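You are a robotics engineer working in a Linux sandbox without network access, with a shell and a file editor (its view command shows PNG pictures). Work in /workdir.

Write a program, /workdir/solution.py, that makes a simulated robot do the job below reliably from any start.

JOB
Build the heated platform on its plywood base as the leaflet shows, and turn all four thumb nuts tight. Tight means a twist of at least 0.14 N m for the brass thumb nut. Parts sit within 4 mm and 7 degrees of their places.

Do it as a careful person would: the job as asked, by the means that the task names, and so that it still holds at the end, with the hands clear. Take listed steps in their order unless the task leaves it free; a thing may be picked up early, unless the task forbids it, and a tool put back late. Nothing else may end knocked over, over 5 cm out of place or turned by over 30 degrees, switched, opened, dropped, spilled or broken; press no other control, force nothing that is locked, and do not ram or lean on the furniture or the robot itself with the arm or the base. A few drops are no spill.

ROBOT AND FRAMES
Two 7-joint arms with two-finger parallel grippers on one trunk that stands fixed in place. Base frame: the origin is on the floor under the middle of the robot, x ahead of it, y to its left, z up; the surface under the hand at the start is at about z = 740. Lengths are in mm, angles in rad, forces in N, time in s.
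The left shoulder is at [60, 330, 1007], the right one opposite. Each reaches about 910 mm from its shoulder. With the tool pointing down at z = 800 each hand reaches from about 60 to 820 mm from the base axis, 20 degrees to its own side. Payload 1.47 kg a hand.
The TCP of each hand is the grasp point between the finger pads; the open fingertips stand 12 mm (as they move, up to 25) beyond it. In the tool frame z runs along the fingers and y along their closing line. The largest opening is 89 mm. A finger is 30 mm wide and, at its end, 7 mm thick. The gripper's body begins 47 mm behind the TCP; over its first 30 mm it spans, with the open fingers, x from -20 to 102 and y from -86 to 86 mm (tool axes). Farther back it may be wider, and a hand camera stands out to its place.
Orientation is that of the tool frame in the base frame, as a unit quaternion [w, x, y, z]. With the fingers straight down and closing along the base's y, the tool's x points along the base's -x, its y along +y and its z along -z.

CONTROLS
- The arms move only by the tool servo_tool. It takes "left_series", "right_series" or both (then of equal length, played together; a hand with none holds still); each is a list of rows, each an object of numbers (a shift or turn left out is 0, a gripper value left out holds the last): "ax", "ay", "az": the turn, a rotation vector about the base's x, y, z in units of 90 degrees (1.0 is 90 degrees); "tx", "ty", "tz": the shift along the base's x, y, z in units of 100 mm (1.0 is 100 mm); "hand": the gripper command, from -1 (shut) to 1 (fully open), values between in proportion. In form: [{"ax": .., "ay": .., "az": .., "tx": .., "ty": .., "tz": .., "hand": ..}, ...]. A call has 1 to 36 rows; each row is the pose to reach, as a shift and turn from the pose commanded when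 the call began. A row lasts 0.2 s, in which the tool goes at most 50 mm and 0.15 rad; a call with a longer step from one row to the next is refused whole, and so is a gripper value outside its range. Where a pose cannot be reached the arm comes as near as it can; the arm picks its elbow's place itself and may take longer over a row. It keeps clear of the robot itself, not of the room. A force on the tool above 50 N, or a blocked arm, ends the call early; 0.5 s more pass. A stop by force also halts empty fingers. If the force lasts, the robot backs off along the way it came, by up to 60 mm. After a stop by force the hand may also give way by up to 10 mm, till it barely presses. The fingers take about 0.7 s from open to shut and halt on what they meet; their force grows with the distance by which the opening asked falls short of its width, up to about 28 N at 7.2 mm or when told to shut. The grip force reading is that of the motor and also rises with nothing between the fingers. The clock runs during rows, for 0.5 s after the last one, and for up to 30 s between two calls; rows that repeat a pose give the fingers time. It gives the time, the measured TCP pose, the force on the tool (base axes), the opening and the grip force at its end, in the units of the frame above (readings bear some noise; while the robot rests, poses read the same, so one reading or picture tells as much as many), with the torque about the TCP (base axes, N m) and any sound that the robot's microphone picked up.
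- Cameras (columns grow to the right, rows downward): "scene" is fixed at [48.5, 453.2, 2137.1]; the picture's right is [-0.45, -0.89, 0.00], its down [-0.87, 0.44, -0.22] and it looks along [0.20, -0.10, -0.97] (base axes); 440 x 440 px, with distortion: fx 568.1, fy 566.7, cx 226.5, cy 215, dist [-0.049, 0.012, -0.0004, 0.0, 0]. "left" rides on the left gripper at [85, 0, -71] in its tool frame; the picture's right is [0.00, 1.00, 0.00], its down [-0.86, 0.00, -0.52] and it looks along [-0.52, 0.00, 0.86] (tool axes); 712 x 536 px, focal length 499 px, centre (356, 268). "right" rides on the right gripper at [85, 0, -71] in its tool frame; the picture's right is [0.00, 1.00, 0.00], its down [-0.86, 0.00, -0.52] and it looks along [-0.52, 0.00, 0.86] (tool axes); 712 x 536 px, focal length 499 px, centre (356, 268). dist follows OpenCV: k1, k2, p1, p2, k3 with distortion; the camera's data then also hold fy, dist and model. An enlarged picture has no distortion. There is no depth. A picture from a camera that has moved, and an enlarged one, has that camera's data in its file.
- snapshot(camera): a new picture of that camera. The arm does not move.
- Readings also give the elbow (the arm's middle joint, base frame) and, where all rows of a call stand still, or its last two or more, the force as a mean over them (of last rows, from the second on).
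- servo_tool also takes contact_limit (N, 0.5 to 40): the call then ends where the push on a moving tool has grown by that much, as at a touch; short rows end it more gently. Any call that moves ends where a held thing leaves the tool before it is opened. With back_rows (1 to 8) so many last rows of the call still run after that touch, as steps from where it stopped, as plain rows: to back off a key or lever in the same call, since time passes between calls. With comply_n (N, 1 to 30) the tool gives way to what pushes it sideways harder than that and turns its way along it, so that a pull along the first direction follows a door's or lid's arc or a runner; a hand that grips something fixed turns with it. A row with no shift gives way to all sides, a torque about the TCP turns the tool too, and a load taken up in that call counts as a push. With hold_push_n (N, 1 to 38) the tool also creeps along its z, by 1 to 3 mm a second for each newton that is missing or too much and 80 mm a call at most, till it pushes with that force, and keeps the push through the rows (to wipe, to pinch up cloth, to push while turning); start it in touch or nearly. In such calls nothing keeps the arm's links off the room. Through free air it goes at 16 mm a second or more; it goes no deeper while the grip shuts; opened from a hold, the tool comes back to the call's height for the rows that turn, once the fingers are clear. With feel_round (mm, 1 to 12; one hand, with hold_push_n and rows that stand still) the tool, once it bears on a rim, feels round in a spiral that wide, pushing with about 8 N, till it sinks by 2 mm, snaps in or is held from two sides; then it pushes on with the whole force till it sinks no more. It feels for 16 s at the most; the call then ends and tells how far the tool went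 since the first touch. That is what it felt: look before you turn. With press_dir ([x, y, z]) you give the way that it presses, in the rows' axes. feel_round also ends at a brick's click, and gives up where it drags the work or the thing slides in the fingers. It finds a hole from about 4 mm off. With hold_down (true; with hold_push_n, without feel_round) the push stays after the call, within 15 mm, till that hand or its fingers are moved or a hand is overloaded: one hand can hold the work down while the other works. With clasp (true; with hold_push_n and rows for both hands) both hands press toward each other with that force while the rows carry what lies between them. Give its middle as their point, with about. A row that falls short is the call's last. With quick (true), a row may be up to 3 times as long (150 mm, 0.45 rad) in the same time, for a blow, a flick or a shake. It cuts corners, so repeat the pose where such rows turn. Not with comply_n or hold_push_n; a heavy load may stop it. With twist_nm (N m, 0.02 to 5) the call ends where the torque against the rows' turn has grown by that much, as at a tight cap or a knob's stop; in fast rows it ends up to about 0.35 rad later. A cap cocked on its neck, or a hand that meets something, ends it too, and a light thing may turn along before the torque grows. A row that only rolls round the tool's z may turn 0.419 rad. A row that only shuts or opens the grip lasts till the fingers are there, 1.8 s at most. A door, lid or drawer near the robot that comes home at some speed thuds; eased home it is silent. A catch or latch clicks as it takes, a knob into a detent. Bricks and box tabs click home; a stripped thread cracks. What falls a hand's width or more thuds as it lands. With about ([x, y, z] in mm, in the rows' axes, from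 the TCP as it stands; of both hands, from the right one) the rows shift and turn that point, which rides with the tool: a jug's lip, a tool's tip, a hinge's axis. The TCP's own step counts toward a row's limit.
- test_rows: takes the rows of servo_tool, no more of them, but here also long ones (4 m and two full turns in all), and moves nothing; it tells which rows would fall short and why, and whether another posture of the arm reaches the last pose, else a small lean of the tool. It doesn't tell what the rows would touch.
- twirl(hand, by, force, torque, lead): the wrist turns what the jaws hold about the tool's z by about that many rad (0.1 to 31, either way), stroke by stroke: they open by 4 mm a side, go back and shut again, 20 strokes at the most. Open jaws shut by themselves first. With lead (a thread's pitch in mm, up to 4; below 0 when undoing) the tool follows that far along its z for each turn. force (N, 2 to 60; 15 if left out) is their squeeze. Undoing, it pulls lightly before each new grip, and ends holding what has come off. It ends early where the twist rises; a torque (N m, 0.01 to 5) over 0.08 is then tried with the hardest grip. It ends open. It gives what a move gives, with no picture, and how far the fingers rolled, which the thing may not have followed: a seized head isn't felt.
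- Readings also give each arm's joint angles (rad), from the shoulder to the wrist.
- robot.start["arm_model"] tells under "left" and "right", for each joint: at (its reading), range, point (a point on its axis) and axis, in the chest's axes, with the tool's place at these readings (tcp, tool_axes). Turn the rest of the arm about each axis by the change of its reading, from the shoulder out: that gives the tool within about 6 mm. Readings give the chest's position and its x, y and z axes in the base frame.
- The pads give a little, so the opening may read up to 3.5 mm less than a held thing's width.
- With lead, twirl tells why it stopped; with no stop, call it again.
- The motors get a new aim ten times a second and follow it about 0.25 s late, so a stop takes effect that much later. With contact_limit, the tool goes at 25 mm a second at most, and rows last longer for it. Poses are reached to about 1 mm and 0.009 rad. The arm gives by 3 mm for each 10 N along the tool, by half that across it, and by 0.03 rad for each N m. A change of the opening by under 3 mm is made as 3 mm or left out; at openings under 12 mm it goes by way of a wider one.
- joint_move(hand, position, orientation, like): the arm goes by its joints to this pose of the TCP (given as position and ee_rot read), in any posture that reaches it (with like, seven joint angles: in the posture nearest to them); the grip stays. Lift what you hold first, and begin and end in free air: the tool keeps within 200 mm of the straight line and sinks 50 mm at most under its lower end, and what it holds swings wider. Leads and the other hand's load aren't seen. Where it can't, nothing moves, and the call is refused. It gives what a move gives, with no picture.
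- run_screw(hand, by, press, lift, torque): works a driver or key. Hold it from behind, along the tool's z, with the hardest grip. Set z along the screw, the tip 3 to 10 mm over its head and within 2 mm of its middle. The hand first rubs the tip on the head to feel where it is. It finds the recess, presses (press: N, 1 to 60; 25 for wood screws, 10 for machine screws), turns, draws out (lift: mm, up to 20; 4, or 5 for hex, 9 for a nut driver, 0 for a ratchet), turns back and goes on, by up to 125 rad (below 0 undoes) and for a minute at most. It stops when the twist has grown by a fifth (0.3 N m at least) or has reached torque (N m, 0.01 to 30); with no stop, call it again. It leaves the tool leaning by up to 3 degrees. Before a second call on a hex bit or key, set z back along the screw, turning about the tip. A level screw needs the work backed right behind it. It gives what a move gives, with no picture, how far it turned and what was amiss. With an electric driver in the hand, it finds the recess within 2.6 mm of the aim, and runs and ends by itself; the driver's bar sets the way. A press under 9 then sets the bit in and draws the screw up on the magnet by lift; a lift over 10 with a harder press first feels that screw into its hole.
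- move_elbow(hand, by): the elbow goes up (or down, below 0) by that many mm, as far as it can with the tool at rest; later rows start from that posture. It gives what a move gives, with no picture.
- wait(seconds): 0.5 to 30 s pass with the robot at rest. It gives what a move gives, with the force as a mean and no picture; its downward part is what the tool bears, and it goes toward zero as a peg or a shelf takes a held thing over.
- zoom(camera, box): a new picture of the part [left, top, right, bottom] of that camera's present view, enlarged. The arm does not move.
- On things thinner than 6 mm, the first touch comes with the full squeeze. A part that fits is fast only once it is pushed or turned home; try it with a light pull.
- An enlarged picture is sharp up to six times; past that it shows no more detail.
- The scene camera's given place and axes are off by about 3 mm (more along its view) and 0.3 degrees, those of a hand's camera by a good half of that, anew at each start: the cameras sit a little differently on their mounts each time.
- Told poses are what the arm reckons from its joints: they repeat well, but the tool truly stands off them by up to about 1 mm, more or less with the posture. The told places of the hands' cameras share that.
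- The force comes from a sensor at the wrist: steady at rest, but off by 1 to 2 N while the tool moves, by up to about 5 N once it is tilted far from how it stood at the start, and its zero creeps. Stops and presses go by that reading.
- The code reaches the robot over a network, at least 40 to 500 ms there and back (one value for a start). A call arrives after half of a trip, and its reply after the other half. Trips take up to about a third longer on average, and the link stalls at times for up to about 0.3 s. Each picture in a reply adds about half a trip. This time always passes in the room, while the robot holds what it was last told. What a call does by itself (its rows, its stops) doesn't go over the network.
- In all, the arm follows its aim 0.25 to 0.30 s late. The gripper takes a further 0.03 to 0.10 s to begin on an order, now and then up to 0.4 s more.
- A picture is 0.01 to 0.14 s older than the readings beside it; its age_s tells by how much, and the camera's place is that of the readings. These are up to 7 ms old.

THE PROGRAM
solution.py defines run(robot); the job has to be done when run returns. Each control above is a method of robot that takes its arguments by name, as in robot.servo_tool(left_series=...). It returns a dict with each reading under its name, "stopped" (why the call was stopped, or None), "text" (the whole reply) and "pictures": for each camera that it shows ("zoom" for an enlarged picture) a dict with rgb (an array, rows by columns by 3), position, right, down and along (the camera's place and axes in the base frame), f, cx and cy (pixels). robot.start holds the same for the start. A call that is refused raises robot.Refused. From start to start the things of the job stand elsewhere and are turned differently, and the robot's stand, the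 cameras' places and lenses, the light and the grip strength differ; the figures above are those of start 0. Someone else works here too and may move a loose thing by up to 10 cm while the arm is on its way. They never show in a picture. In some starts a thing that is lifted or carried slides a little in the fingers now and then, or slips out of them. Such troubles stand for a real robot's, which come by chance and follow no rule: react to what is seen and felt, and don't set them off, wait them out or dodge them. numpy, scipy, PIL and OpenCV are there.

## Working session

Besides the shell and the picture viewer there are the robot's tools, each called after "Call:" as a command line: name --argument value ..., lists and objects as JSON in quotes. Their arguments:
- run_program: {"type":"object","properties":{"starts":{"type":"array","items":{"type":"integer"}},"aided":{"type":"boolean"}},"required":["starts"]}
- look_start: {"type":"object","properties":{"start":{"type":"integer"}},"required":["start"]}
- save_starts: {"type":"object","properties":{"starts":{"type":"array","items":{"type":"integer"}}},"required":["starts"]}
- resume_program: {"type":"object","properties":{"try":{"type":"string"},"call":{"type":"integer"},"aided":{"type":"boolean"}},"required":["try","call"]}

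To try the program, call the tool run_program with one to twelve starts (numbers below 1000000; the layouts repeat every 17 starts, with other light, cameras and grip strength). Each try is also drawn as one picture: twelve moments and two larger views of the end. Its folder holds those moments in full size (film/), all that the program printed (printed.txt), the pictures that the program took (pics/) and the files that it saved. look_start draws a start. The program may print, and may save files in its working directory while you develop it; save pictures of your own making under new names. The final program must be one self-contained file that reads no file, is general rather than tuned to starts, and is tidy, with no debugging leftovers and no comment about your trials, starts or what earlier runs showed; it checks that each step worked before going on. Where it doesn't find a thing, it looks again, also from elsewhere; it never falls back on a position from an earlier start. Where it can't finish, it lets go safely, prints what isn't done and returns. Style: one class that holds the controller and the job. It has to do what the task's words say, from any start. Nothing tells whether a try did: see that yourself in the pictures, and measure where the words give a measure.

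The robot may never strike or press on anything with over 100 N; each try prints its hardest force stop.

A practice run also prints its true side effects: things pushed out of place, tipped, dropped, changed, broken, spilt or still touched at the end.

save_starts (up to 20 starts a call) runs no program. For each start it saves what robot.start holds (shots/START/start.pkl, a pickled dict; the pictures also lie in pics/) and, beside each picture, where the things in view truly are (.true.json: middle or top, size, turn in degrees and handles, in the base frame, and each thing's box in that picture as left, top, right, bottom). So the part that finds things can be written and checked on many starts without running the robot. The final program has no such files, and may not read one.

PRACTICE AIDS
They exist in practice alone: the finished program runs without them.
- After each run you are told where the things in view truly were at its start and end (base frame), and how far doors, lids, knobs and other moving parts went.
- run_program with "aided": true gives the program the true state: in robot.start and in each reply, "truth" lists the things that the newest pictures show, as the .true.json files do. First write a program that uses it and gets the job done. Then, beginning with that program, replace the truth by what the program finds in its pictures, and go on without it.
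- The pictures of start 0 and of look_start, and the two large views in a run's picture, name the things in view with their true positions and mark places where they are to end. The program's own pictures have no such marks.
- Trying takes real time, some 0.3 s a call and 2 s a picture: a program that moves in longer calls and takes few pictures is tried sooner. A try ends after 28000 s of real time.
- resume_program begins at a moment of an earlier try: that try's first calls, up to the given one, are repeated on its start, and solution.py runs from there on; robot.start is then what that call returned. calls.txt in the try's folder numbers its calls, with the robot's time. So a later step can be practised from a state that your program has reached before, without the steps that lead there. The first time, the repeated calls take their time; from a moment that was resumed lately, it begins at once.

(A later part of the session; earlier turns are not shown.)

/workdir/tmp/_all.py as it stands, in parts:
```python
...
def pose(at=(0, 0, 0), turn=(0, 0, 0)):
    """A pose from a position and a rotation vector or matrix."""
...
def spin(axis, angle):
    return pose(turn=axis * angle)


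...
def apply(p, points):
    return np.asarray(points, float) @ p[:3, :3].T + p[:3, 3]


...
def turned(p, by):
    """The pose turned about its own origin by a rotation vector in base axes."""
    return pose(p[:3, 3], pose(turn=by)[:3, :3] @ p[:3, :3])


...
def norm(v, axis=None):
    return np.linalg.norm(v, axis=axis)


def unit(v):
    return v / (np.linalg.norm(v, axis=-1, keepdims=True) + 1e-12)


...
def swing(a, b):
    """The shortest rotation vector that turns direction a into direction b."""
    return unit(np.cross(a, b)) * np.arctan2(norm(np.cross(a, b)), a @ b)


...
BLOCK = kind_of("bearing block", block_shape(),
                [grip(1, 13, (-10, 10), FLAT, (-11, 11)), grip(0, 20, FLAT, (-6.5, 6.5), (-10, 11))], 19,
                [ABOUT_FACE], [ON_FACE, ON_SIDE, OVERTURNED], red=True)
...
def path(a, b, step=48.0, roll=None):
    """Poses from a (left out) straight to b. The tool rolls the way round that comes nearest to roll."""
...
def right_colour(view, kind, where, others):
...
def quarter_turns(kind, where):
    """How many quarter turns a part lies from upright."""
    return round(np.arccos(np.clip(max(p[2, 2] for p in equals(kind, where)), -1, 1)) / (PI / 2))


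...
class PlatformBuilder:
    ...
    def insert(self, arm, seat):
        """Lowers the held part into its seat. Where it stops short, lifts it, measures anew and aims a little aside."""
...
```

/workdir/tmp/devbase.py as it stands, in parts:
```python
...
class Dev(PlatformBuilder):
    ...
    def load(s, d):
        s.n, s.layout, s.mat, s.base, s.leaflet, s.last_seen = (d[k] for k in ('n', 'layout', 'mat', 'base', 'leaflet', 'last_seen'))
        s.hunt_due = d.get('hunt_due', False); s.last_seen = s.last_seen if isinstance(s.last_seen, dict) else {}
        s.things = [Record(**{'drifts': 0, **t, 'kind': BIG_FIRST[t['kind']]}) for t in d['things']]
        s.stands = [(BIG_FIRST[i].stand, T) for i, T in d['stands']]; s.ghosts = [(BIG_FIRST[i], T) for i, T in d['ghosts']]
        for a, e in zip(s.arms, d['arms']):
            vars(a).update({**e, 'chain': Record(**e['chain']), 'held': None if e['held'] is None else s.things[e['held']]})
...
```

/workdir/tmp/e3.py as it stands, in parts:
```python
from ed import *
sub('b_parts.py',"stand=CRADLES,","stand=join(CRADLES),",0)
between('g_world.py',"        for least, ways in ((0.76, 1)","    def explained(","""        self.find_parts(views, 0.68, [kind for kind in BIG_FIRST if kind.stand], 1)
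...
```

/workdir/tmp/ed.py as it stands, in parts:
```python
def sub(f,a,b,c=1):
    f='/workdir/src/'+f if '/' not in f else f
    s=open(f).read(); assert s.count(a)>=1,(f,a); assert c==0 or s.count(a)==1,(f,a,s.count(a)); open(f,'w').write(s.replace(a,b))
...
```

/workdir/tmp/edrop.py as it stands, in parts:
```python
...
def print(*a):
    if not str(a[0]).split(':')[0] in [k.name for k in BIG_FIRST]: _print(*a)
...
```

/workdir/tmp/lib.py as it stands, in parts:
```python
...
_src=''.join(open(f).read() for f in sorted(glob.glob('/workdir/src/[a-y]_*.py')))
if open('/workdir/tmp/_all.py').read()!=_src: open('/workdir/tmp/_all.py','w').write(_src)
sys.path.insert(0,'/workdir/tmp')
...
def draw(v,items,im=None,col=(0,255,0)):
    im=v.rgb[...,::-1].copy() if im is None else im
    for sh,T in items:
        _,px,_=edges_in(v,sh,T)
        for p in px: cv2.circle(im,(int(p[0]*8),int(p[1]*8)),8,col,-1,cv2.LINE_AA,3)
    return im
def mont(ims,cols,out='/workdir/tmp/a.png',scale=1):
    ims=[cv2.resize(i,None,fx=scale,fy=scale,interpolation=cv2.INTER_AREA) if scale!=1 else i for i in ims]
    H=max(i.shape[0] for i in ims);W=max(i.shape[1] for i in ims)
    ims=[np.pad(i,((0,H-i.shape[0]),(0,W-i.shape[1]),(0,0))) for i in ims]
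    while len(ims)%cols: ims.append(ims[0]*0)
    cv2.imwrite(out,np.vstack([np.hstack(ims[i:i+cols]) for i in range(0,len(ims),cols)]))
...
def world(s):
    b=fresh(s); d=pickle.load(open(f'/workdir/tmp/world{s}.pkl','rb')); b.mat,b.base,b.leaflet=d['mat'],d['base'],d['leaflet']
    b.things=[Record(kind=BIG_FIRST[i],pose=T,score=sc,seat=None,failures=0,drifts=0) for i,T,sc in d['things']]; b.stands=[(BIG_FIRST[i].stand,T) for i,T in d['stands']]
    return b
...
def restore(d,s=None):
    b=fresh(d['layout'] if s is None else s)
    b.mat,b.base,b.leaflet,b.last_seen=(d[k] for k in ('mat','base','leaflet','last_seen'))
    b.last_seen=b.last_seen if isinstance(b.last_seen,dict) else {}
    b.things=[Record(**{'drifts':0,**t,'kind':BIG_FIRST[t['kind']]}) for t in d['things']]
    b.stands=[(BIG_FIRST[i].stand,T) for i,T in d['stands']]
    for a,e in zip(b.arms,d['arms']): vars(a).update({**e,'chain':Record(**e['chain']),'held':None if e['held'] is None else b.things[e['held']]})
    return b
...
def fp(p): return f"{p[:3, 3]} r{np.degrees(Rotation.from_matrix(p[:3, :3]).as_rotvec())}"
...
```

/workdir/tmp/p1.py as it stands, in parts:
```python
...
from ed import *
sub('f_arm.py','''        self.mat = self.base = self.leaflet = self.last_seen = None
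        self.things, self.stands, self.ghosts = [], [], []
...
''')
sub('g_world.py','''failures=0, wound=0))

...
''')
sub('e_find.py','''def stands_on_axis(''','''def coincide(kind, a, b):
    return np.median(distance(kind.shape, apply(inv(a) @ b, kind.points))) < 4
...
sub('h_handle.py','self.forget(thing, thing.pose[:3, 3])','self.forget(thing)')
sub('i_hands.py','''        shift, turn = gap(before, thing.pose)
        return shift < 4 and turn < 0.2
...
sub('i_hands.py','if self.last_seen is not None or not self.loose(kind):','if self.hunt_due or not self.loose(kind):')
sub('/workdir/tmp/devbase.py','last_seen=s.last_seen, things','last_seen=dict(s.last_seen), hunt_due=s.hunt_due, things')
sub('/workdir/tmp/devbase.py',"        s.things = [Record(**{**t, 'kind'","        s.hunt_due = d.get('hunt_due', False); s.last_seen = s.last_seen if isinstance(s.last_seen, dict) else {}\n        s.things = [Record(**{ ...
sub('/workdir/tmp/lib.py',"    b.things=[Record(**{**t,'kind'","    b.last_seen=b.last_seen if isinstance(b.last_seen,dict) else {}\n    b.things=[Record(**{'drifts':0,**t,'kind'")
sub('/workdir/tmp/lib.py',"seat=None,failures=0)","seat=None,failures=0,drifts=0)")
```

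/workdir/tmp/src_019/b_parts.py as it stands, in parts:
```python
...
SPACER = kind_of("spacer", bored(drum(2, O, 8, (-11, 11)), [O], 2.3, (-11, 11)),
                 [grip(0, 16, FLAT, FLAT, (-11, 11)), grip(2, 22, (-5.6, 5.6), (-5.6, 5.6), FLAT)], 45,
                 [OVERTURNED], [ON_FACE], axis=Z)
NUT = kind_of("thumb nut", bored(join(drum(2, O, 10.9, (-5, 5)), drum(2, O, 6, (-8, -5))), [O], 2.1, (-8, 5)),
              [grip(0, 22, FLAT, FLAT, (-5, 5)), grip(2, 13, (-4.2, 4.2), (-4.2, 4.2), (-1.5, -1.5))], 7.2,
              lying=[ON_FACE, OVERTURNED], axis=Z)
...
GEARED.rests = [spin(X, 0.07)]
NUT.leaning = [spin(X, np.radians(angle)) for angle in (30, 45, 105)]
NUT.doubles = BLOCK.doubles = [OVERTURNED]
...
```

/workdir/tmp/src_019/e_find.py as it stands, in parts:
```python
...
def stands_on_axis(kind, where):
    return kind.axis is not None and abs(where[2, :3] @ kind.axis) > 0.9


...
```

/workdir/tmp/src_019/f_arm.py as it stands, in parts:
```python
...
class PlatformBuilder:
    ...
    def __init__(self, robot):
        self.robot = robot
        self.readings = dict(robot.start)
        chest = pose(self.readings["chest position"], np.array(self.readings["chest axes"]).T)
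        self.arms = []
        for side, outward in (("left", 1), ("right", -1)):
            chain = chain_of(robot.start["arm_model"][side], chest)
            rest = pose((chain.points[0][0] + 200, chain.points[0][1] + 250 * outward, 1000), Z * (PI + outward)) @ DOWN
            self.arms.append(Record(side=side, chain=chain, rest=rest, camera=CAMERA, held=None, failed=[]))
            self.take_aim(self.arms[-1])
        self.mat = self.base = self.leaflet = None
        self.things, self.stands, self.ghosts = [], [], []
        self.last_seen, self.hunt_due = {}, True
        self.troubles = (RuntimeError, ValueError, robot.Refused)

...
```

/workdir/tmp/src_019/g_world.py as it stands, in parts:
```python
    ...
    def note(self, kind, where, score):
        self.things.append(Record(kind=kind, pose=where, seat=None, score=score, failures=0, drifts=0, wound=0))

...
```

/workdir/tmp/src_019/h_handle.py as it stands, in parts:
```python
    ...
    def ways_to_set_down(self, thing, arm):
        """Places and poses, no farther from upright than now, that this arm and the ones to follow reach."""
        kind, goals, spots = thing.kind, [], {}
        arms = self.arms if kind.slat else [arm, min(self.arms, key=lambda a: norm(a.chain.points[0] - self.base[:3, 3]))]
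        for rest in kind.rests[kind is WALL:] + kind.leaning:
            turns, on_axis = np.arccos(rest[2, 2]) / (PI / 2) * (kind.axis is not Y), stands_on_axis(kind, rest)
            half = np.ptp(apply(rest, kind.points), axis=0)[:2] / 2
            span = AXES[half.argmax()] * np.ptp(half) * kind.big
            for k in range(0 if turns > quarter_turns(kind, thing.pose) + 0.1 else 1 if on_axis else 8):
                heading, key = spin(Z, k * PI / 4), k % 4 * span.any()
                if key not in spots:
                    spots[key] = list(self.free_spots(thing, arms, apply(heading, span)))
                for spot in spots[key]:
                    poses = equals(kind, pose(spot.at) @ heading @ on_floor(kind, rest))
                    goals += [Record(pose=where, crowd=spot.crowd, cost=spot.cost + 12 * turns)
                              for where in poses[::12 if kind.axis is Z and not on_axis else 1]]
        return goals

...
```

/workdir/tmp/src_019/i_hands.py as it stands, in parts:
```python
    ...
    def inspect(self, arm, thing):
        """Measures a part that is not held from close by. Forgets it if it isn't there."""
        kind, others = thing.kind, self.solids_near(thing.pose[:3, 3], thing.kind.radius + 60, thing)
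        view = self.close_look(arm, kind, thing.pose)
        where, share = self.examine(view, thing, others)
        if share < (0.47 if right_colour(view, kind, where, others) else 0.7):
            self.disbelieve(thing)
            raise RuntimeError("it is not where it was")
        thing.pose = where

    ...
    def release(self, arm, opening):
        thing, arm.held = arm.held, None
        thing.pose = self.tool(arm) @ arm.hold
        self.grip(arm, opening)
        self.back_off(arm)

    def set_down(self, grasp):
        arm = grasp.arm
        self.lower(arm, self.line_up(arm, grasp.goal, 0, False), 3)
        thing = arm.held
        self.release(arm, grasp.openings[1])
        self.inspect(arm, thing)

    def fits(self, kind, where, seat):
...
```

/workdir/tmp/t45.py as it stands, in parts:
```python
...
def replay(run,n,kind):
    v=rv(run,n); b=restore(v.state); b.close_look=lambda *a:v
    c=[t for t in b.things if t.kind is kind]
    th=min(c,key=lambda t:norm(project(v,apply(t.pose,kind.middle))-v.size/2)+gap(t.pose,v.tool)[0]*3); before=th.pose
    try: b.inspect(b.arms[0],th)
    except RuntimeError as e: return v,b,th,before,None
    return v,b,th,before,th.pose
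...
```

```bash
cd /workdir; W=260 ./lg 019_start82 60 140; cat tmp/o7.txt tmp/o45.txt | cut -c1-220
```

```text
[62 131s] measure hold d[-0.36 -0.04 -0.19] r[-0. -0.3 0.04] base d[0. 0. 0.] r[0. 0. 0.] [1. 1. 1. 1. 1.] in base [-321.66 -87.7 67.02] r[-85.13 -35.36 35.31] tr[0.55 0.08 0.45] yaw -44.0 tilt 90
[64 134s] measure hold d[-0.01 -0.01 -0.01] r[0. 0.05 -0.04] base d[0. 0. 0.] r[0. 0. 0.] [0.98 0.98 0.98 0.98 0.99] in base [-322.19 -86.51 3.72] r[-84.58 -35.23 35.44] tr[-0.58 0.58 0.75] yaw -45.0 tilt 90
[66 137s] lower left -0.85 d[-0. -0.54 -0.85] r[0.09 0.02 -0.08]
[69 140s] inspect spacer [485.57 673.44 756.81] r[-84.79 35.56 -35.37] d[-0.31 -0.39 -0.09] r[-0.04 0.04 -0.3] [1. 0.97 0.44 0.97 0.28] tr[0.43 1.56 0.19] yaw -45.0 tilt 90
[69 140s] choose spacer [485.57 673.44 756.81] RELAY left cost 14.9 w 16 open [26.0, 22.0] tool [0. -19.32 0.] r[-69.28 -69.28 -69.28] tilts [0, 0] 6.1cpu
[71 148s] inspect spacer [485.71 673.65 757.14] r[-84.86 35.59 -35.36] d[0.14 0.21 0.34] r[-0.06 0.06 -0.01] [1. 1. 0.98 0.99 0.34] tr[0.29 1.35 -0.14] yaw -45.0 tilt 90
[76 154s] measure hold d[0.16 -0.04 -0.06] r[-0. 0.16 -0.01] base d[0. 0. 0.] r[0. 0. 0.] [1. 1. 1. 1. 1.] in base [-218.12 -72.32 65.96] r[-84.95 -35.1 35.35] tr[0.4 0.66 0.5] yaw -46.0 tilt 90
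[78 158s] measure hold d[0.02 0.02 -0.03] r[0. 0.03 0.02] base d[0. 0. 0.] r[0. 0. 0.] [0.95 0.95 0.95 0.95 0.95] in base [-217.33 -72.13 2.89] r[-84.95 -35.08 35.34] tr[0.28 1.46 0.57] yaw -46.0 tilt 90
[80 161s] l 3r [0.01 0.07 -6.5] {cl3} 1.6s -> [500.5 569.8 775.3] F [-0.3 0.3 0.5] o 15.2 28.1 stopped in row 3 
[80 161s] lower left -0.93 d[0.06 0.1 -0.93] r[0.01 -0.02 0.02]
[83 163s] inspect spacer [501.33 569.88 756.86] r[-84.88 35.34 -35.03] d[0.59 -0.27 0.03] r[-0.04 0.04 -0.03] [0.99 0.98 0.96 0.96 0.33] tr[-0.33 0.12 0.14] yaw -45.0 tilt 90
[83 163s] choose spacer [501.33 569.88 756.86] RELAY left cost 14.5 w 16 open [26.0, 22.0] tool [0. -19.27 0.] r[-69.28 -69.28 -69.28] tilts [0, 0] 5.1cpu
[85 170s] inspect spacer [501.14 569.5 756.8] r[-84.91 35.34 -35.01] d[-0.18 -0.38 -0.06] r[-0.02 0.02 0.01] [0.99 1. 0.96 0.95 0.32] tr[-0.14 0.5 0.2] yaw -45.0 tilt 90
[90 177s] measure hold d[0.05 -0.02 0.08] r[0. 0.02 0.] base d[0. 0. 0.] r[0. 0. 0.] [1. 1. 1. 1. 1.] in base [-337.28 -102.4 66.29] r[-85.06 -35.08 35.13] tr[0.21 0.43 1.17] yaw -45.0 tilt 90
[92 181s] measure hold d[-0.01 -0. 0.] r[0. 0.07 0.] base d[0. 0. 0.] r[0. 0. 0.] [0.95 0.95 0.95 0.95 0.95] in base [-336.48 -101.65 3.48] r[-85.04 -35.04 35.12] tr[-0.47 1.25 -0.02] yaw -45.0 tilt 90
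[94 184s] lower left -0.93 d[-0.09 -0.23 -0.93] r[0.05 0.01 -0.19]
[97 186s] inspect spacer [470.95 689.09 756.67] r[-84.83 35.47 -35.24] d[-0.15 0.09 -0.16] r[-0.03 0.03 -0.04] [0.99 0.98 0.96 0.95 0.33] tr[0.05 0.91 0.33] yaw -45.0 tilt 90
[97 186s] choose spacer [470.95 689.09 756.67] RELAY left cost 15.0 w 16 open [26.0, 22.0] tool [0. -19.47 0.] r[-69.28 -69.28 -69.28] tilts [0, 0] 5.8cpu
[99 194s] inspect spacer [471.14 688.74 756.67] r[-84.87 35.49 -35.23] d[0.2 -0.34 0.] r[-0.03 0.03 -0.] [0.99 0.99 0.96 0.96 0.34] tr[-0.14 1.26 0.33] yaw -45.0 tilt 90
[104 201s] measure hold d[0.14 -0. -0.09] r[-0. -0.16 0.] base d[0. 0. 0.] r[0. 0. 0.] [1. 1. 1. 1. 1.] in base [-217.88 -72.28 66.32] r[-84.93 -35.33 35.11] tr[0.36 0.9 1.14] yaw -45.0 tilt 90
[106 205s] measure hold d[0.01 0. -0.] r[-0. 0.05 0.01] base d[0. 0. 0.] r[0. 0. 0.] [0.9 0.9 0.9 0.9 0.9] in base [-218.4 -72.32 3.02] r[-84.91 -35.28 35.12] tr[0.46 0.39 0.44] yaw -45.0 tilt 90
[108 208s] lower left -1.0 d[-0.21 -0.32 -1.] r[0.01 0.02 -0.09]
[111 210s] inspect spacer [500.6 569.47 756.7] r[-84.95 35.3 -35.33] d[0.15 -0.26 -0.07] r[-0.03 0.03 -0.08] [1. 0.99 0.97 0.96 0.32] tr[0.4 0.53 0.3] yaw -45.0 tilt 90
[111 210s] choose spacer [500.6 569.47 756.7] RELAY left cost 14.5 w 16 open [26.0, 22.0] tool [0. -19.44 0.] r[-69.28 -69.28 -69.28] tilts [0, 0] 8.4cpu
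[113 220s] inspect spacer [500.68 569.37 756.7] r[-84.98 35.33 -35.34] d[0.08 -0.09 0.] r[-0.03 0.03 -0.02] [1. 1. 0.97 0.97 0.32] tr[0.32 0.63 0.3] yaw -45.0 tilt 90
[118 227s] measure hold d[-0.18 0.02 -0.36] r[-0. -0.38 0.01] base d[0. 0. 0.] r[0. 0. 0.] [1. 1. 1. 1. 1.] in base [-336.89 -103.14 66.92] r[-85.21 -35.4 34.97] tr[0.95 0.82 1.54] yaw -45.0 tilt 90
[120 231s] measure hold d[-0.01 -0. -0.01] r[-0. 0.02 0.01] base d[0. 0. 0.] r[0. 0. 0.] [0.92 0.92 0.92 0.91 0.92] in base [-337.32 -101.65 3.33] r[-84.71 -35.18 35.06] tr[0.53 1.41 1.13] yaw -46.0 tilt 89
[122 234s] l 3r [-0.01 -0.04 -6.52] {cl3} 1.6s -> [471.5 689.9 775.5] F [0.1 -0.1 1.] o 14.8 27.8 stopped in row 3 
[122 234s] lower left -1.29 d[0.15 0.45 -1.29] r[0.11 -0.04 -0.09]
[125 237s] inspect spacer [471.38 690.23 756.57] r[-84.84 35.38 -35.5] d[0.03 0.53 0.1] r[-0.05 0.05 -0.25] [1. 1. 0.97 0.37 0.33] tr[-0.38 0.77 0.43] yaw -45.0 tilt 90
[125 237s] choose spacer [471.38 690.23 756.57] RELAY left cost 15.0 w 16 open [26.0, 22.0] tool [0. -19.57 0.] r[-69.28 -69.28 -69.28] tilts [0, 0] 9.4cpu
[127 248s] inspect spacer [471.32 690.36 757.15] r[-84.9 35.41 -35.5] d[-0.06 0.13 0.59] r[-0.05 0.05 -0.01] [1. 0.99 1. 1. 0.37] tr[-0.32 0.64 -0.15] yaw -45.0 tilt 90
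[132 255s] measure hold d[0.22 -0.01 0.23] r[-0. -0.04 0.01] base d[0. 0. 0.] r[0. 0. 0.] [1. 1. 1. 1. 1.] in base [-217.19 -72.07 65.58] r[-84.98 -35.21 34.95] tr[0.15 0.59 0.88] yaw -45.0 tilt 90
[134 259s] measure hold d[-0.02 0.01 0.] r[0. 0.05 0.01] base d[0. 0. 0.] r[0. 0. 0.] [0.98 0.98 0.98 0.98 0.98] in base [-217.88 -71.62 2.48] r[-84.95 -35.25 35.] tr[-0.24 0.92 0.98] yaw -45.0 tilt 90
[136 262s] l 3r [-0.1 -0.04 -6.37] {cl3} 1.5s -> [499.4 568.7 776.3] F [-0.3 -0.4 0.7] o 14.8 28.2 stopped in row 3 
[136 262s] lower left -0.74 d[-0.81 -0.93 -0.74] r[-0.02 0.03 0.26]
[139 264s] inspect spacer [500.69 569.3 756.73] r[-85.08 34.95 -35.06] d[0.83 0.19 -0.29] r[-0.02 0.02 -0.03] [1. 1. 0.97 0.97 0.33] tr[0.31 0.7 0.27] yaw -45.0 tilt 90
[139 264s] INSTALL spacer [46. -46. 11.] False 153s real 534
0 time 13 [402.7 289.9] [423.1 302.6] missing [] rol0.79 5
1 time 14 [402.8 289.2] [422.8 301.9] missing [] blo0.93/90 blo0.82/90 5
2 time 12 [402.6 290.2] [422.9 303.7] missing [] blo0.81/90 5
3 time 13 [402.7 291.1] [422.7 303.7] missing []  5
4 time 15 [404.  289.7] [424.1 302.2] missing [] bar0.77 spa0.80 5
5 time 18 [403.9 290.5] [423.4 304.3] missing [] bar0.79 nut0.82/90 bar0.72 5
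6 time 32 [403.8 290. ] [423.9 303.2] missing [] blo0.93/90 5
7 time 27 [403.6 290.2] [423.4 302.4] missing [] rol0.79 bar0.76 blo0.92/90 nut0.87/90 5
8 time 18 [403.  289.4] [423.3 303.1] missing [] blo0.79 bar0.75 5
9 time 16 [403.  290.2] [423.1 301.9] missing []  5
10 time 24 [402.4 290.3] [421.6 303.7] missing []  5
11 time 20 [402.9 289.7] [422.9 303.7] missing []  5
12 time 34 [402.9 289.4] [423.2 302.8] missing ['motor']  5
   off roller motor [360.0, -108.0, 764.0] 13 [99  0]
13 time 26 [403.6 290.9] [423.7 304. ] missing [] blo0.84/90 5
14 time 33 [403.5 288.9] [422.9 302.3] missing ['motor'] spa0.99/90 5
   off roller motor [418.0, -43.0, 765.0] 0 [99  0]
15 time 14 [403.2 290.2] [422.7 303.2] missing [] wal0.79 rol0.78 bar0.80 5
16 time 16 [402.6 291.3] [422.4 303.7] missing [] nut0.75 nut0.75 5
018_start55 171 wall old [606.03 568.2  745.23] r[  7.22  -1.86 -89.8 ] new [605.706 564.251 747.136] r[  3.998  -4.364 -89.994] [4.4  0.06]
018_start55 173 wall old [606.57 565.98 741.29] r[  6.39  -1.64 -89.81] new [606.005 560.056 747.555] r[  2.896  -5.14  -90.03 ] [8.64 0.08]
018_start55 175 wall old [604.94 580.4  753.74] r[  1.71  -5.13 -90.04] new [604.818 580.726 755.366] r[-6.846  0.021 89.724] [1.66 0.04]
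018_start55 177 wall old [605.19 579.84 753.72] r[  1.65  -5.08 -90.06] new [605.525 572.349 747.943] r[ -0.379  -6.656 -90.105] [9.47 0.04]
018_start55 184 wall old [600.66 576.58 753.71] r[  1.52  -4.94 -89.89] new [605.78  548.281 748.042] r[-0.282 -3.93  90.021] [29.31  0.08]
018_start55 340 bearing block old [556.01 477.82 760.92] r[  0.01   0.03 -72.15] new [546.256 467.62  762.245] r[-24.851 -33.243 -67.437] [14.17  0.68]
018_start55 73 97s
018_start60 552 thumb nut old [494.72   8.76 756.18] r[ -2.2   -0.43 -18.09] new [494.693   8.934 758.039] r[ -3.262  -0.371 -18.057] [1.87 0.02]
018_start60 55 49s
018_start63 88 spacer gone old same
018_start63 591 thumb nut old [394.28 -41.78 756.25] r[ 0.71 -4.29  0.01] new [393.973 -41.837 757.987] r[ -1.608  -3.167 -18.073] [1.76 0.05]
018_start63 52 38s
018_start66 45 spacer gone old same
018_start66 51 21s
```

```bash
cd /workdir && W=260 ./lg 019_start82 52 62; ls -d runs/*start14 runs/*start31 runs/*start48; for r in runs/*start31 runs/*start48; do echo $r; grep -n "choose spacer" $r/log.txt | cut -c1-220; done; cat tmp/t44.py; cat tmp/o49.txt | wc -l; grep -v -E " 0\.[89][0-9]/[0-3] | 1.00/[0-3] " tmp/o49.txt
```

```text
[52 108s] measure hold d[-0.02 0. -0.] r[-0.01 0.05 0.] base d[-0.12 -0.11 0.03] r[-0.06 -0.04 -0.08] [0.91 0.91 0.91 0.91 0.91 0.99] in base [-45.8 -45.36 10.73] r[0.22 -0.03 123.27] tr[0.89 1.06 0.7] yaw 6.0 tilt 0
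[52 108s] fits True d[0.64 -0.2 -0.27] r[0.15 -0.1 -0.]
[55 111s] review [0.95] in base [-46.23 -45.33 10.58] tr[0.86 0.63 0.85] yaw 6.0 tilt 0
[55 111s] fits True d[0.67 0.22 -0.42] r[-0.1 0.07 0.]
[55 111s] fits True d[0.67 0.22 -0.42] r[-0.1 0.07 0.]
[55 111s] INSTALL spacer [-46. -46. 11.] True 24s real 228
[55 111s] choose spacer [449.26 742.38 747.99] RELAY left cost 16.1 w 16 open [26.0, 22.0] tool [0. -18.38 12.] r[-69.28 -69.28 -69.28] tilts [0, 0] 9.1cpu
[57 123s] inspect spacer [449.75 743.42 747.35] r[18.24 117.73 117.83] d[0.49 1.04 -0.64] r[0.04 -0.01 -0.36] [0.94 0.94 0.94 0.94 0.3 0.28 0.35] tr[0.25 0.58 -0.35] yaw -18.0 tilt 90
[62 131s] measure hold d[-0.36 -0.04 -0.19] r[-0. -0.3 0.04] base d[0. 0. 0.] r[0. 0. 0.] [1. 1. 1. 1. 1.] in base [-321.66 -87.7 67.02] r[-85.13 -35.36 35.31] tr[0.55 0.08 0.45] yaw -44.0 tilt 90
runs/009_start14
runs/011_start31
runs/012_start31
runs/013_start31
runs/014_start48
runs/011_start31
9:[10 23s]  choose spacer [477.21 539.14 759.94] direct left cost 2.1 w 16 open [26.0, 22.0] tool [ 0.    0.   18.93] r[127.28 127.28   0.  ] tilts [0, 0] 1.5cpu
28:[25 73s]  choose spacer [506.36 610.82 759.94] direct left cost 2.1 w 16 open [26.0, 22.0] tool [ 0.    0.   18.93] r[127.28 127.28   0.  ] tilts [0, 0] 0.9cpu
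47:[40 95s]  choose spacer [489.38 679.06 759.92] direct left cost 2.1 w 16 open [26.0, 22.0] tool [ 0.    0.   18.93] r[127.28 127.28   0.  ] tilts [0, 0] 1.1cpu
66:[55 119s]  choose spacer [451.44 742.58 748.04] RELAY left cost 11.0 w 16 open [26.0, 22.0] tool [  0.   -21.45  15.85] r[-90.73 -90.73 -52.38] tilts [30, 60] 9.8cpu
69:[56 132s]  choose spacer [451.44 742.58 748.04] RELAY left cost 10.9 w 16 open [26.0, 22.0] tool [  0.   -21.45  15.85] r[-90.73 -90.73 -52.38] tilts [30, 60] 9.4cpu
72:[57 142s]  choose spacer [451.44 742.58 748.04] RELAY left cost 10.9 w 16 open [26.0, 22.0] tool [  0.   -21.45  15.85] r[-90.73 -90.73 -52.38] tilts [30, 60] 9.5cpu
75:[58 153s]  choose spacer [451.44 742.58 748.04] RELAY left cost 10.9 w 16 open [26.0, 22.0] tool [  0.   -21.45  15.85] r[-90.73 -90.73 -52.38] tilts [30, 60] 9.5cpu
78:[59 163s]  choose spacer [451.44 742.58 748.04] RELAY left cost 10.9 w 16 open [26.0, 22.0] tool [  0.   -21.45  15.85] r[-90.73 -90.73 -52.38] tilts [30, 60] 7.2cpu
81:[60 172s]  choose spacer [451.44 742.58 748.04] RELAY left cost 10.9 w 16 open [26.0, 22.0] tool [  0.   -21.45  15.85] r[-90.73 -90.73 -52.38] tilts [30, 60] 8.2cpu
runs/012_start31
runs/013_start31
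runs/014_start48
15:[25 81s]  choose spacer [475.84 541.04 760.74] direct left cost 2.1 w 16 open [26.0, 22.0] tool [ 0.    0.   18.93] r[127.28 127.28   0.  ] tilts [0, 0] 1.3cpu
34:[40 104s]  choose spacer [504.54 612.68 760.72] direct left cost 2.1 w 16 open [26.0, 22.0] tool [ 0.    0.   18.93] r[127.28 127.28   0.  ] tilts [0, 0] 1.7cpu
53:[55 126s]  choose spacer [487.66 680.65 760.73] direct left cost 2.1 w 16 open [26.0, 22.0] tool [ 0.    0.   18.93] r[127.28 127.28   0.  ] tilts [0, 0] 1.6cpu
72:[70 151s]  choose spacer [449.01 744.46 748.  ] RELAY left cost 16.0 w 16 open [26.0, 22.0] tool [  0.    18.38 -12.  ] r[ 69.28  69.28 -69.28] tilts [0, 0] 9.5cpu
88:[84 180s]  choose spacer [486.18 690.28 756.52] RELAY left cost 15.0 w 16 open [26.0, 22.0] tool [ 0.   19.69 -0.  ] r[ 69.28  69.28 -69.28] tilts [0, 0] 9.9cpu
104:[98 208s]  choose spacer [500.92 571.62 756.63] RELAY left cost 14.5 w 16 open [26.0, 22.0] tool [ 0.   19.55 -0.  ] r[ 69.28  69.28 -69.28] tilts [0, 0] 7.9cpu
120:[112 234s]  choose spacer [472.04 689.64 756.58] RELAY left cost 12.7 w 16 open [26.0, 22.0] tool [ 0.   20.23 23.04] r[110.4  110.4  -29.58] tilts [60, 30] 10.7cpu
136:[126 268s]  choose spacer [501.89 570.01 760.68] direct left cost 2.2 w 16 open [26.0, 22.0] tool [ 0.    0.   18.93] r[127.28 127.28   0.  ] tilts [0, 0] 1.7cpu
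from lib import *
# dry run: one part of a kind lies in each rest near its origin
def stage(s,kind):
    b=world(s)
    for arm in b.arms: b.readings[arm.side+'_joint angles']=posture(arm.chain,arm.rest)
    for k,seats in STEPS:
        if k is kind: return b,seats
        for seat in seats:
            if b.loose(k): t=b.loose(k)[0]; t.seat=pose(seat); t.pose=b.base@t.seat
def legs(b,thing,seat):
    out=[]; kind=thing.kind
    for leg in range(5):
        t=time.time()
        try: thing,g0,direct=b.choose(kind,seat)
        except RuntimeError as e: return out+['FAIL']
        for g in (g0,g0.then):
          if g:
            tl=[np.degrees(np.arccos(min(1,-(p@g.tool)[2,2]))) for p in (g.pose,g.goal)]
            out.append(f"{'' if direct else '>'}{g.arm.side[0].upper()}{g.cost:.1f}(%.0f,%.0f)"%tuple(tl)+f'w{g.width}'+(f'{g.tool[:3,3].round()}' if kind.slat else '')+('!' if g.openings[0]-g.width<7 else ''))
        out.append('%.0fs'%(time.time()-t))
        if direct: return out
        thing.pose=g0.goal
        if kind is NUT:
            q=quarter_turns(NUT,thing.pose); ax=thing.pose[:3,2]; w=turned(thing.pose,swing(ax,Z if q==0 else -Z if q==2 else unit(ax*[1,1,0]))); w[2,3]=750+(8,10.9,5)[q]; thing.pose=w
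    return out+['LOOP']
K=dict(S=SPACER, W=WALL, B=BLOCK, M=MOTOR, H=HEATER, C=BAR, N=NUT, G=GEARED, I=IDLER)
if __name__=='__main__':
  rng=np.random.default_rng(0)
  for s in map(int,sys.argv[2:]):
    for kind in [K[c] for c in sys.argv[1]]:
      for ri,rest in enumerate(kind.rests):
        if ri==0 and not kind.stand or kind is WALL and ri==0: continue
        b,seats=stage(s,kind); L=b.loose(kind)
        if not L: continue
        i=rng.integers(len(L)); thing=L[i]; seat=pose(seats[i%len(seats)])
        b.things=[t for t in b.things if t.kind is not kind or t is thing]
        for _ in range(200):
            p=thing.pose[:3,3]+rng.normal(0,35,3); p[2]=b.level_at(p[None])[0]
            w=pose(p,Z*(np.arctan2(thing.pose[1,0],thing.pose[0,0])+rng.normal(0,.3 if kind.radius>45 else 9)))@on_floor(kind,rest)
            if b.overlap(apply(w,kind.points),thing)<0.3: break
        thing.pose=w
        print(s,kind.name,ri,w[:3,3].round(),' '.join(legs(b,thing,seat)),flush=True)
61
start55 119 wall [567.0, 504.0, 767.0] -88.0 6 0.72/0 (2+12s)
start55 616 geared roller [464.0, 130.0, 775.0] -91.0 23 0.79/1 (1+4s)
start60 174 wall [599.0, 565.0, 758.0] -97.0 74 0.76/4 (2+12s)
start63 195 wall [496.0, 77.0, 766.0] -90.0 22 - (1+7s)
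start63 223 bearing block [442.0, 505.0, 756.0] -163.0 90 - (0+0s)
start63 308 bearing block [441.0, 516.0, 756.0] -163.0 90 - (0+0s)
start63 615 geared roller [412.0, 125.0, 769.0] -90.0 45 0.79/1 (1+7s)
start66 572 idler roller [456.0, 405.0, 769.0] -90.0 0 0.79/2 (1+4s)grep: runs/012_start31/log.txt: No such file or directory
grep: runs/013_start31/log.txt: No such file or directory
```

```bash
cd /workdir && python3 - <<'EOF'
import sys; sys.path.insert(0,'/workdir/tmp')
from ed import *
sub('b_parts.py','NUT.leaning = [spin(X, np.radians(angle)) for angle in (30, 45, 105)]','SPACER.leaning, NUT.leaning = ([spin(X, np.radians(angle)) for angle in angles] for angles in ([15], [30, 45, 105]))')
sub('e_find.py','abs(where[2, :3] @ kind.axis) > 0.9\n','abs(where[2, :3] @ kind.axis) > 0.98\n')
sub('/workdir/tmp/t44.py',"        if kind is NUT:\n","        if kind is SPACER:\n            q=quarter_turns(kind,thing.pose); ax=thing.pose[:3,2]; w=turned(thing.pose,swing(ax,Z*np.sign(ax[2]) if q==0 else unit(ax*[1,1,0]))); w[2,3]=750+(10.7,6.6)[q]; thing.pose=w\n        if kind is NUT:\n")
sub('/workdir/tmp/t44.py',"        thing.pose=w\n        print","        if kind is SPACER: w[2,3]-=1.4\n        thing.pose=w\n        print")
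sub('/workdir/tmp/t44.py',"        for g in (g0,g0.then):","        if g0 is None: return out+['PUSH']\n        for g in (g0,g0.then):")
EOF
grep -n "stands_on_axis" src/*.py | cut -c1-160; cd tmp; python3 -c "import lib"; (OMP_NUM_THREADS=1 timeout 550 python3 t44.py S 0 1 2 3 4 5 6 7 8 > oa.txt 2>&1 &) ; OMP_NUM_THREADS=1 timeout 550 python3 t44.py S 9 10 11 12 13 14 15 16; sleep 15; cat oa.txt
```

```text
src/e_find.py:158:def stands_on_axis(kind, where):
src/e_find.py:165:    swing_reach = 0 if stands_on_axis(kind, guess) else min(1.2 * reach / kind.radius, 0.5)
src/e_find.py:284:            reach = 0 if stands_on_axis(kind, guess) else PI / 2 if alike else PI
src/h_handle.py:42:            turns, on_axis = np.arccos(rest[2, 2]) / (PI / 2) * (kind.axis is not Y), stands_on_axis(kind, rest)
9 spacer 1 [522. 749. 747.] >L11.0(60,30)w16! 14s L2.2(0,0)w16 1s
10 spacer 1 [440. 681. 756.] >L11.0(15,60)w16 8s L2.2(0,0)w16 1s
11 spacer 1 [615. 562. 756.] >L10.3(15,60)w16 7s L2.2(0,0)w16 1s
12 spacer 1 [321. 645. 756.] >L11.2(15,60)w16 7s R2.3(0,0)w16 1s
13 spacer 1 [526. 582. 757.] >L11.1(15,60)w16 7s L2.3(0,0)w16 1s
14 spacer 1 [501. 711. 756.] >L10.9(15,60)w16 7s L2.2(0,0)w16 1s
15 spacer 1 [400. 600. 757.] >L10.4(15,60)w16 9s L2.2(0,0)w16 1s
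16 spacer 1 [460. 682. 756.] >L10.8(30,45)w16 7s L2.2(0,0)w16 1s
0 spacer 1 [376. 535. 756.] >L10.8(45,30)w16 7s L2.4(0,0)w16 1s
1 spacer 1 [463. 613. 756.] >L10.4(45,30)w16 7s L2.2(0,0)w16 1s
2 spacer 1 [325. 478. 756.] >L10.7(15,60)w16 8s L2.3(0,0)w16 1s
3 spacer 1 [520. 815. 747.] >L10.8(15,60)w16 7s L2.2(0,0)w16 1s
4 spacer 1 [369. 702. 747.] >L10.4(15,60)w16 7s L2.2(0,0)w16 1s
5 spacer 1 [442. 473. 757.] >L10.5(15,60)w16 7s L2.2(0,0)w16 1s
6 spacer 1 [398. 597. 747.] >L10.8(15,60)w16 7s L2.1(0,0)w16 1s
7 spacer 1 [404. 664. 756.] >L10.3(15,60)w16 7s L2.2(0,0)w16 1s
8 spacer 1 [398. 539. 756.] >L10.6(15,60)w16 8s L2.2(0,0)w16 1s
```

```bash
cd /workdir && python3 - <<'EOF'
import sys; sys.path.insert(0,'/workdir/tmp')
from ed import *
sub('g_world.py','failures=0, drifts=0, wound=0','failures=0, drifts=0, moves=0, wound=0')
sub('h_handle.py','''        """Places and poses, no farther from upright than now, that this arm and the ones to follow reach."""''',
'''        """Places and poses, no farther from upright than now, that this arm and the ones to follow reach.

        The more often a part has been moved, the more chance has a say, so that it does not go to and fro.
        """''')
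sub('h_handle.py','''                    goals += [Record(pose=where, crowd=spot.crowd, cost=spot.cost + 12 * turns)
''','''                    cost = spot.cost + 12 * turns + min(thing.moves, 4) * self.dice.random()
                    goals += [Record(pose=where, crowd=spot.crowd, cost=cost)
''')
sub('f_arm.py','''        self.troubles = ''','''        self.dice = np.random.default_rng(0)
        self.troubles = ''')
sub('i_hands.py','''        thing = arm.held
        self.release(arm, grasp.openings[1])
''','''        thing = arm.held
        thing.moves += 1
        self.release(arm, grasp.openings[1])
''')
sub('/workdir/tmp/devbase.py',"{'drifts': 0,","{'drifts': 0, 'moves': 0,")
sub('/workdir/tmp/lib.py',"{'drifts':0,","{'drifts':0,'moves':0,")
sub('/workdir/tmp/lib.py',"drifts=0)","drifts=0,moves=0)")
sub('/workdir/tmp/t44.py',"        thing.pose=g0.goal\n","        thing.pose=g0.goal; thing.moves+=1\n")
EOF
W=260 ./lg 018_start55 336 345; cd tmp; cat > t53.py <<'EOF'
from t45 import *
v,b,th,before,new=replay('018_start55',340,BLOCK)
mont([v.rgb[...,::-1].copy(),draw(v,[(BLOCK.shape,new)],draw(v,[(BLOCK.shape,before)],col=(255,0,0)))],2)
print(fp(before),fp(new))
EOF
OMP_NUM_THREADS=1 python3 t53.py; for r in 67 79 81; do echo $r; grep -E "TROUBLE|RELAY|HUNT|SHORT|REFUSED" ../runs/019_start$r/log.txt | cut -c1-200; done
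```

```text
[336 775s] l 9r [-3.31 10.26 -38.41] {cl7} 2.8s -> [559.3 468.8 796.5] F [-0.3 0. 1.4] o 22.8 0.4 stopped in row 8 
[337 776s] TROUBLE bearing block the fingers met something on the way in 
[337 776s] choose bearing block [556.01 477.82 760.92] direct left cost 2.9 w 13 open [23.0, 19.0] tool [5.78 0. 21.57] r[178.46 0. -23.49] tilts [15, 15] 0.7cpu
[340 783s] inspect bearing block [556.01 477.82 760.92] r[0.01 0.03 -72.15] d[0. 0. 0.] r[0. 0. 0.] [0.19 0.24 0.23 0.5 0.34 0.34 0.5 0.34 0.47 0.52 0.49 0.47 0.38 0.42 0.51] no truth
[340 783s] TROUBLE bearing block it is not where it was 
[342 787s] HUNT ['bearing block'] -> [] [('bearing block', '[539.68 472.63 756.34] r[76.98 -55.69 -55.7]', 0.96, 'tr[-0.68 0.37 -0.34] yaw -72.0 tilt 90'), ('wall', '[568.27 503.91 755.83] r[46.99 -38.91 -71.24]', 0.78, 'truth platform wall [0.09 0.36 0.91] ya
[342 787s] PUSH bearing block [539.68 472.63 756.34] r[76.98 -55.69 -55.7]
[342 787s] TROUBLE bearing block it is out of reach 
[344 813s] HUNT ['bearing block'] -> [] [('bearing block', '[539.61 471.78 756.36] r[76.84 -55.94 -55.98]', 0.93, 'tr[-0.61 1.22 -0.36] yaw -72.0 tilt 90')] 26s
[344 813s] PUSH bearing block [539.61 471.78 756.36] r[76.84 -55.94 -55.98]
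[344 813s] TROUBLE bearing block it is out of reach 
[556.008 477.821 760.919] r[  0.006   0.025 -72.145] [546.256 467.62  762.245] r[-24.851 -33.243 -67.437]
67
[320 955s]  choose thumb nut [372.92 -76.24 745.01] RELAY left cost 22.6 w 22 open [32.0, 28.0] tool [  0.    12.6  -21.13] r[ 46.72  46.72 -80.93] tilts [60, 15] 3.5cpu
[334 980s]  choose thumb nut [406.94   7.81 760.79] RELAY left cost 9.9 w 22 open [32.0, 28.0] tool [  0.   -17.95  11.02] r[-80.18 -80.18 -61.52] tilts [15, 45] 11.9cpu
79
81
[19 60s] HUNT ['bearing block'] -> [] [('bearing block', '[770.   429.8  746.57] r[83.71 39.02 38.98]', 0.98, 'truth bearing block [-0.    0.2  -0.57] yaw -130.0 tilt 90')] 36s
[181 314s]  choose bearing block [770.   429.8  746.57] RELAY left cost 17.2 w 20 open [30.0, 26.0] tool [ 0.   22.19 13.19] r[ 58.11 -58.11  75.73] tilts [15, 15] 2.9cpu
[195 338s]  choose bearing block [522.04 470.98 756.66] RELAY left cost 7.2 w 20 open [30.0, 26.0] tool [ 0.   22.69 17.07] r[ 90.73 -90.73  52.38] tilts [30, 60] 2.5cpu
```

View /workdir/tmp/a.png

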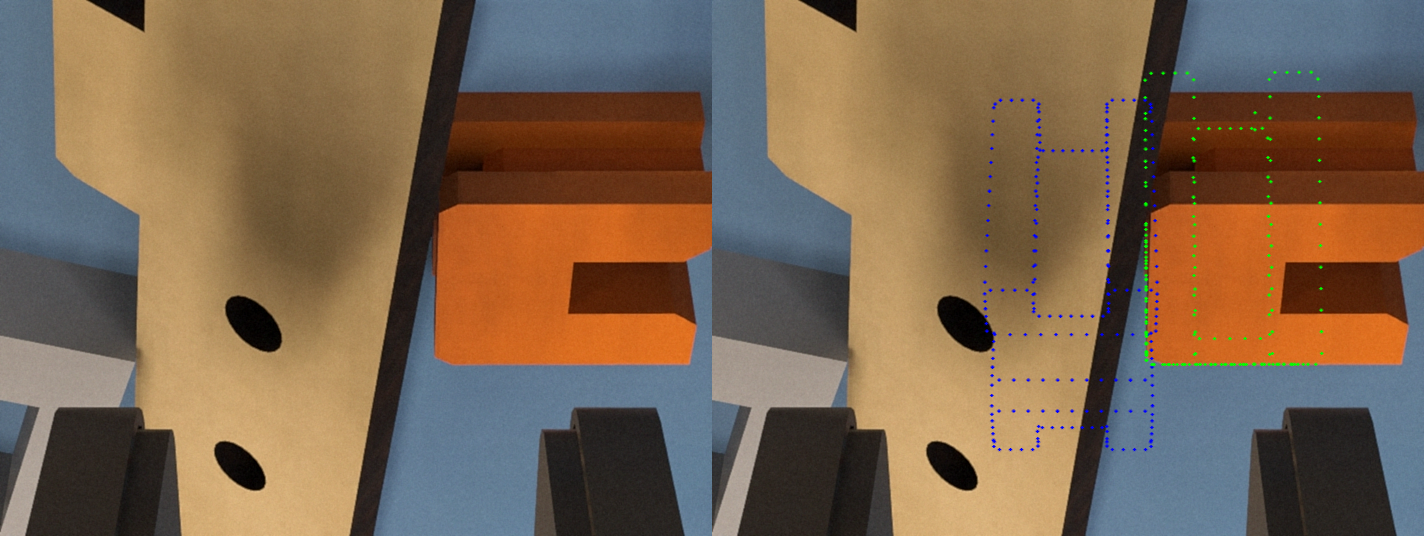

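```bash
cd /workdir && python3 - <<'EOF'
import sys; sys.path.insert(0,'/workdir/tmp')
from ed import *
sub('i_hands.py','''        if share < (0.47 if right_colour(view, kind, where, others) else 0.7):
''','''        near = norm(apply(where, kind.middle) - apply(thing.pose, kind.middle)) < 8
        if share < (0.47 if near and right_colour(view, kind, where, others) else 0.7):
''')
EOF
./mk tmp/efull.py; cd tmp; python3 -c "import lib"; (OMP_NUM_THREADS=1 nohup timeout 3000 python3 t44.py BNMCW 0 2 4 6 8 10 12 14 16 > oa.txt 2>&1 &); (OMP_NUM_THREADS=1 nohup timeout 3000 python3 t44.py BNMCW 1 3 5 7 9 11 13 15 > ob.txt 2>&1 &); cp -r ../src src_020
```

```text
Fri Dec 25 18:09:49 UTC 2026
```

View /workdir/runs/019_start67/film.png

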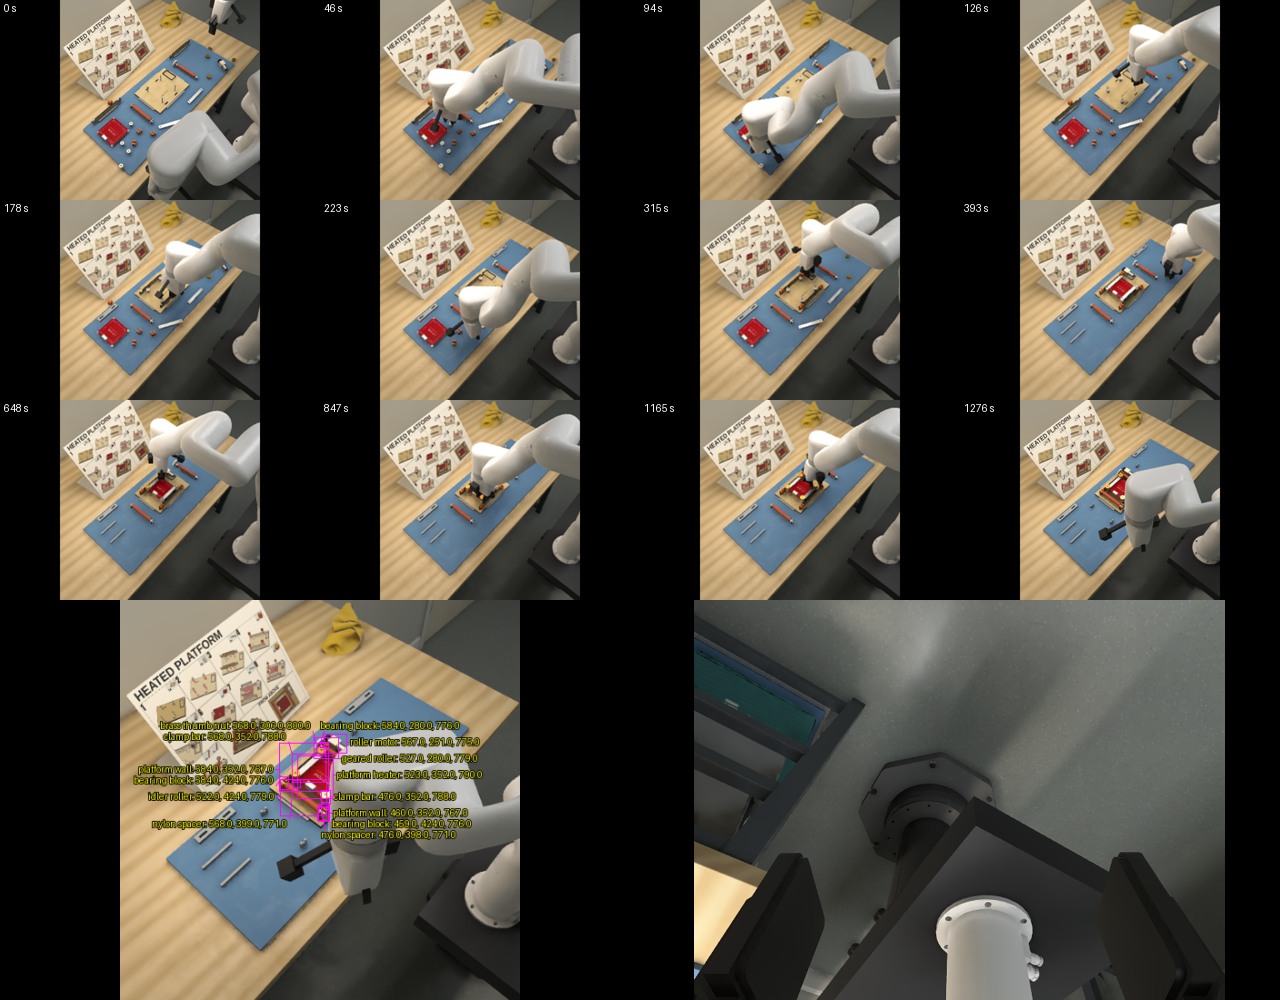

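Call:
save_starts --starts '[100,101,102,103,104,105,106,107,108,109,110,111,112,113,114,115,116,117,118,119]'

```text
shots/100: start.pkl, pics/000_scene.true.json, pics/000_right.true.json, pics/000_left.true.json
shots/101: start.pkl, pics/000_scene.true.json, pics/000_right.true.json, pics/000_left.true.json
shots/102: start.pkl, pics/000_scene.true.json, pics/000_right.true.json, pics/000_left.true.json
shots/103: start.pkl, pics/000_scene.true.json, pics/000_right.true.json, pics/000_left.true.json
shots/104: start.pkl, pics/000_scene.true.json, pics/000_right.true.json, pics/000_left.true.json
shots/105: start.pkl, pics/000_scene.true.json, pics/000_right.true.json, pics/000_left.true.json
shots/106: start.pkl, pics/000_scene.true.json, pics/000_right.true.json, pics/000_left.true.json
shots/107: start.pkl, pics/000_scene.true.json, pics/000_right.true.json, pics/000_left.true.json
shots/108: start.pkl, pics/000_scene.true.json, pics/000_right.true.json, pics/000_left.true.json
shots/109: start.pkl, pics/000_scene.true.json, pics/000_right.true.json, pics/000_left.true.json
shots/110: start.pkl, pics/000_scene.true.json, pics/000_right.true.json, pics/000_left.true.json
shots/111: start.pkl, pics/000_scene.true.json, pics/000_right.true.json, pics/000_left.true.json
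shots/112: start.pkl, pics/000_scene.true.json, pics/000_right.true.json, pics/000_left.true.json
shots/113: start.pkl, pics/000_scene.true.json, pics/000_right.true.json, pics/000_left.true.json
shots/114: start.pkl, pics/000_scene.true.json, pics/000_right.true.json, pics/000_left.true.json
shots/115: start.pkl, pics/000_scene.true.json, pics/000_right.true.json, pics/000_left.true.json
shots/116: start.pkl, pics/000_scene.true.json, pics/000_right.true.json, pics/000_left.true.json
shots/117: start.pkl, pics/000_scene.true.json, pics/000_right.true.json, pics/000_left.true.json
shots/118: start.pkl, pics/000_scene.true.json, pics/000_right.true.json, pics/000_left.true.json
shots/119: start.pkl, pics/000_scene.true.json, pics/000_right.true.json, pics/000_left.true.json
```

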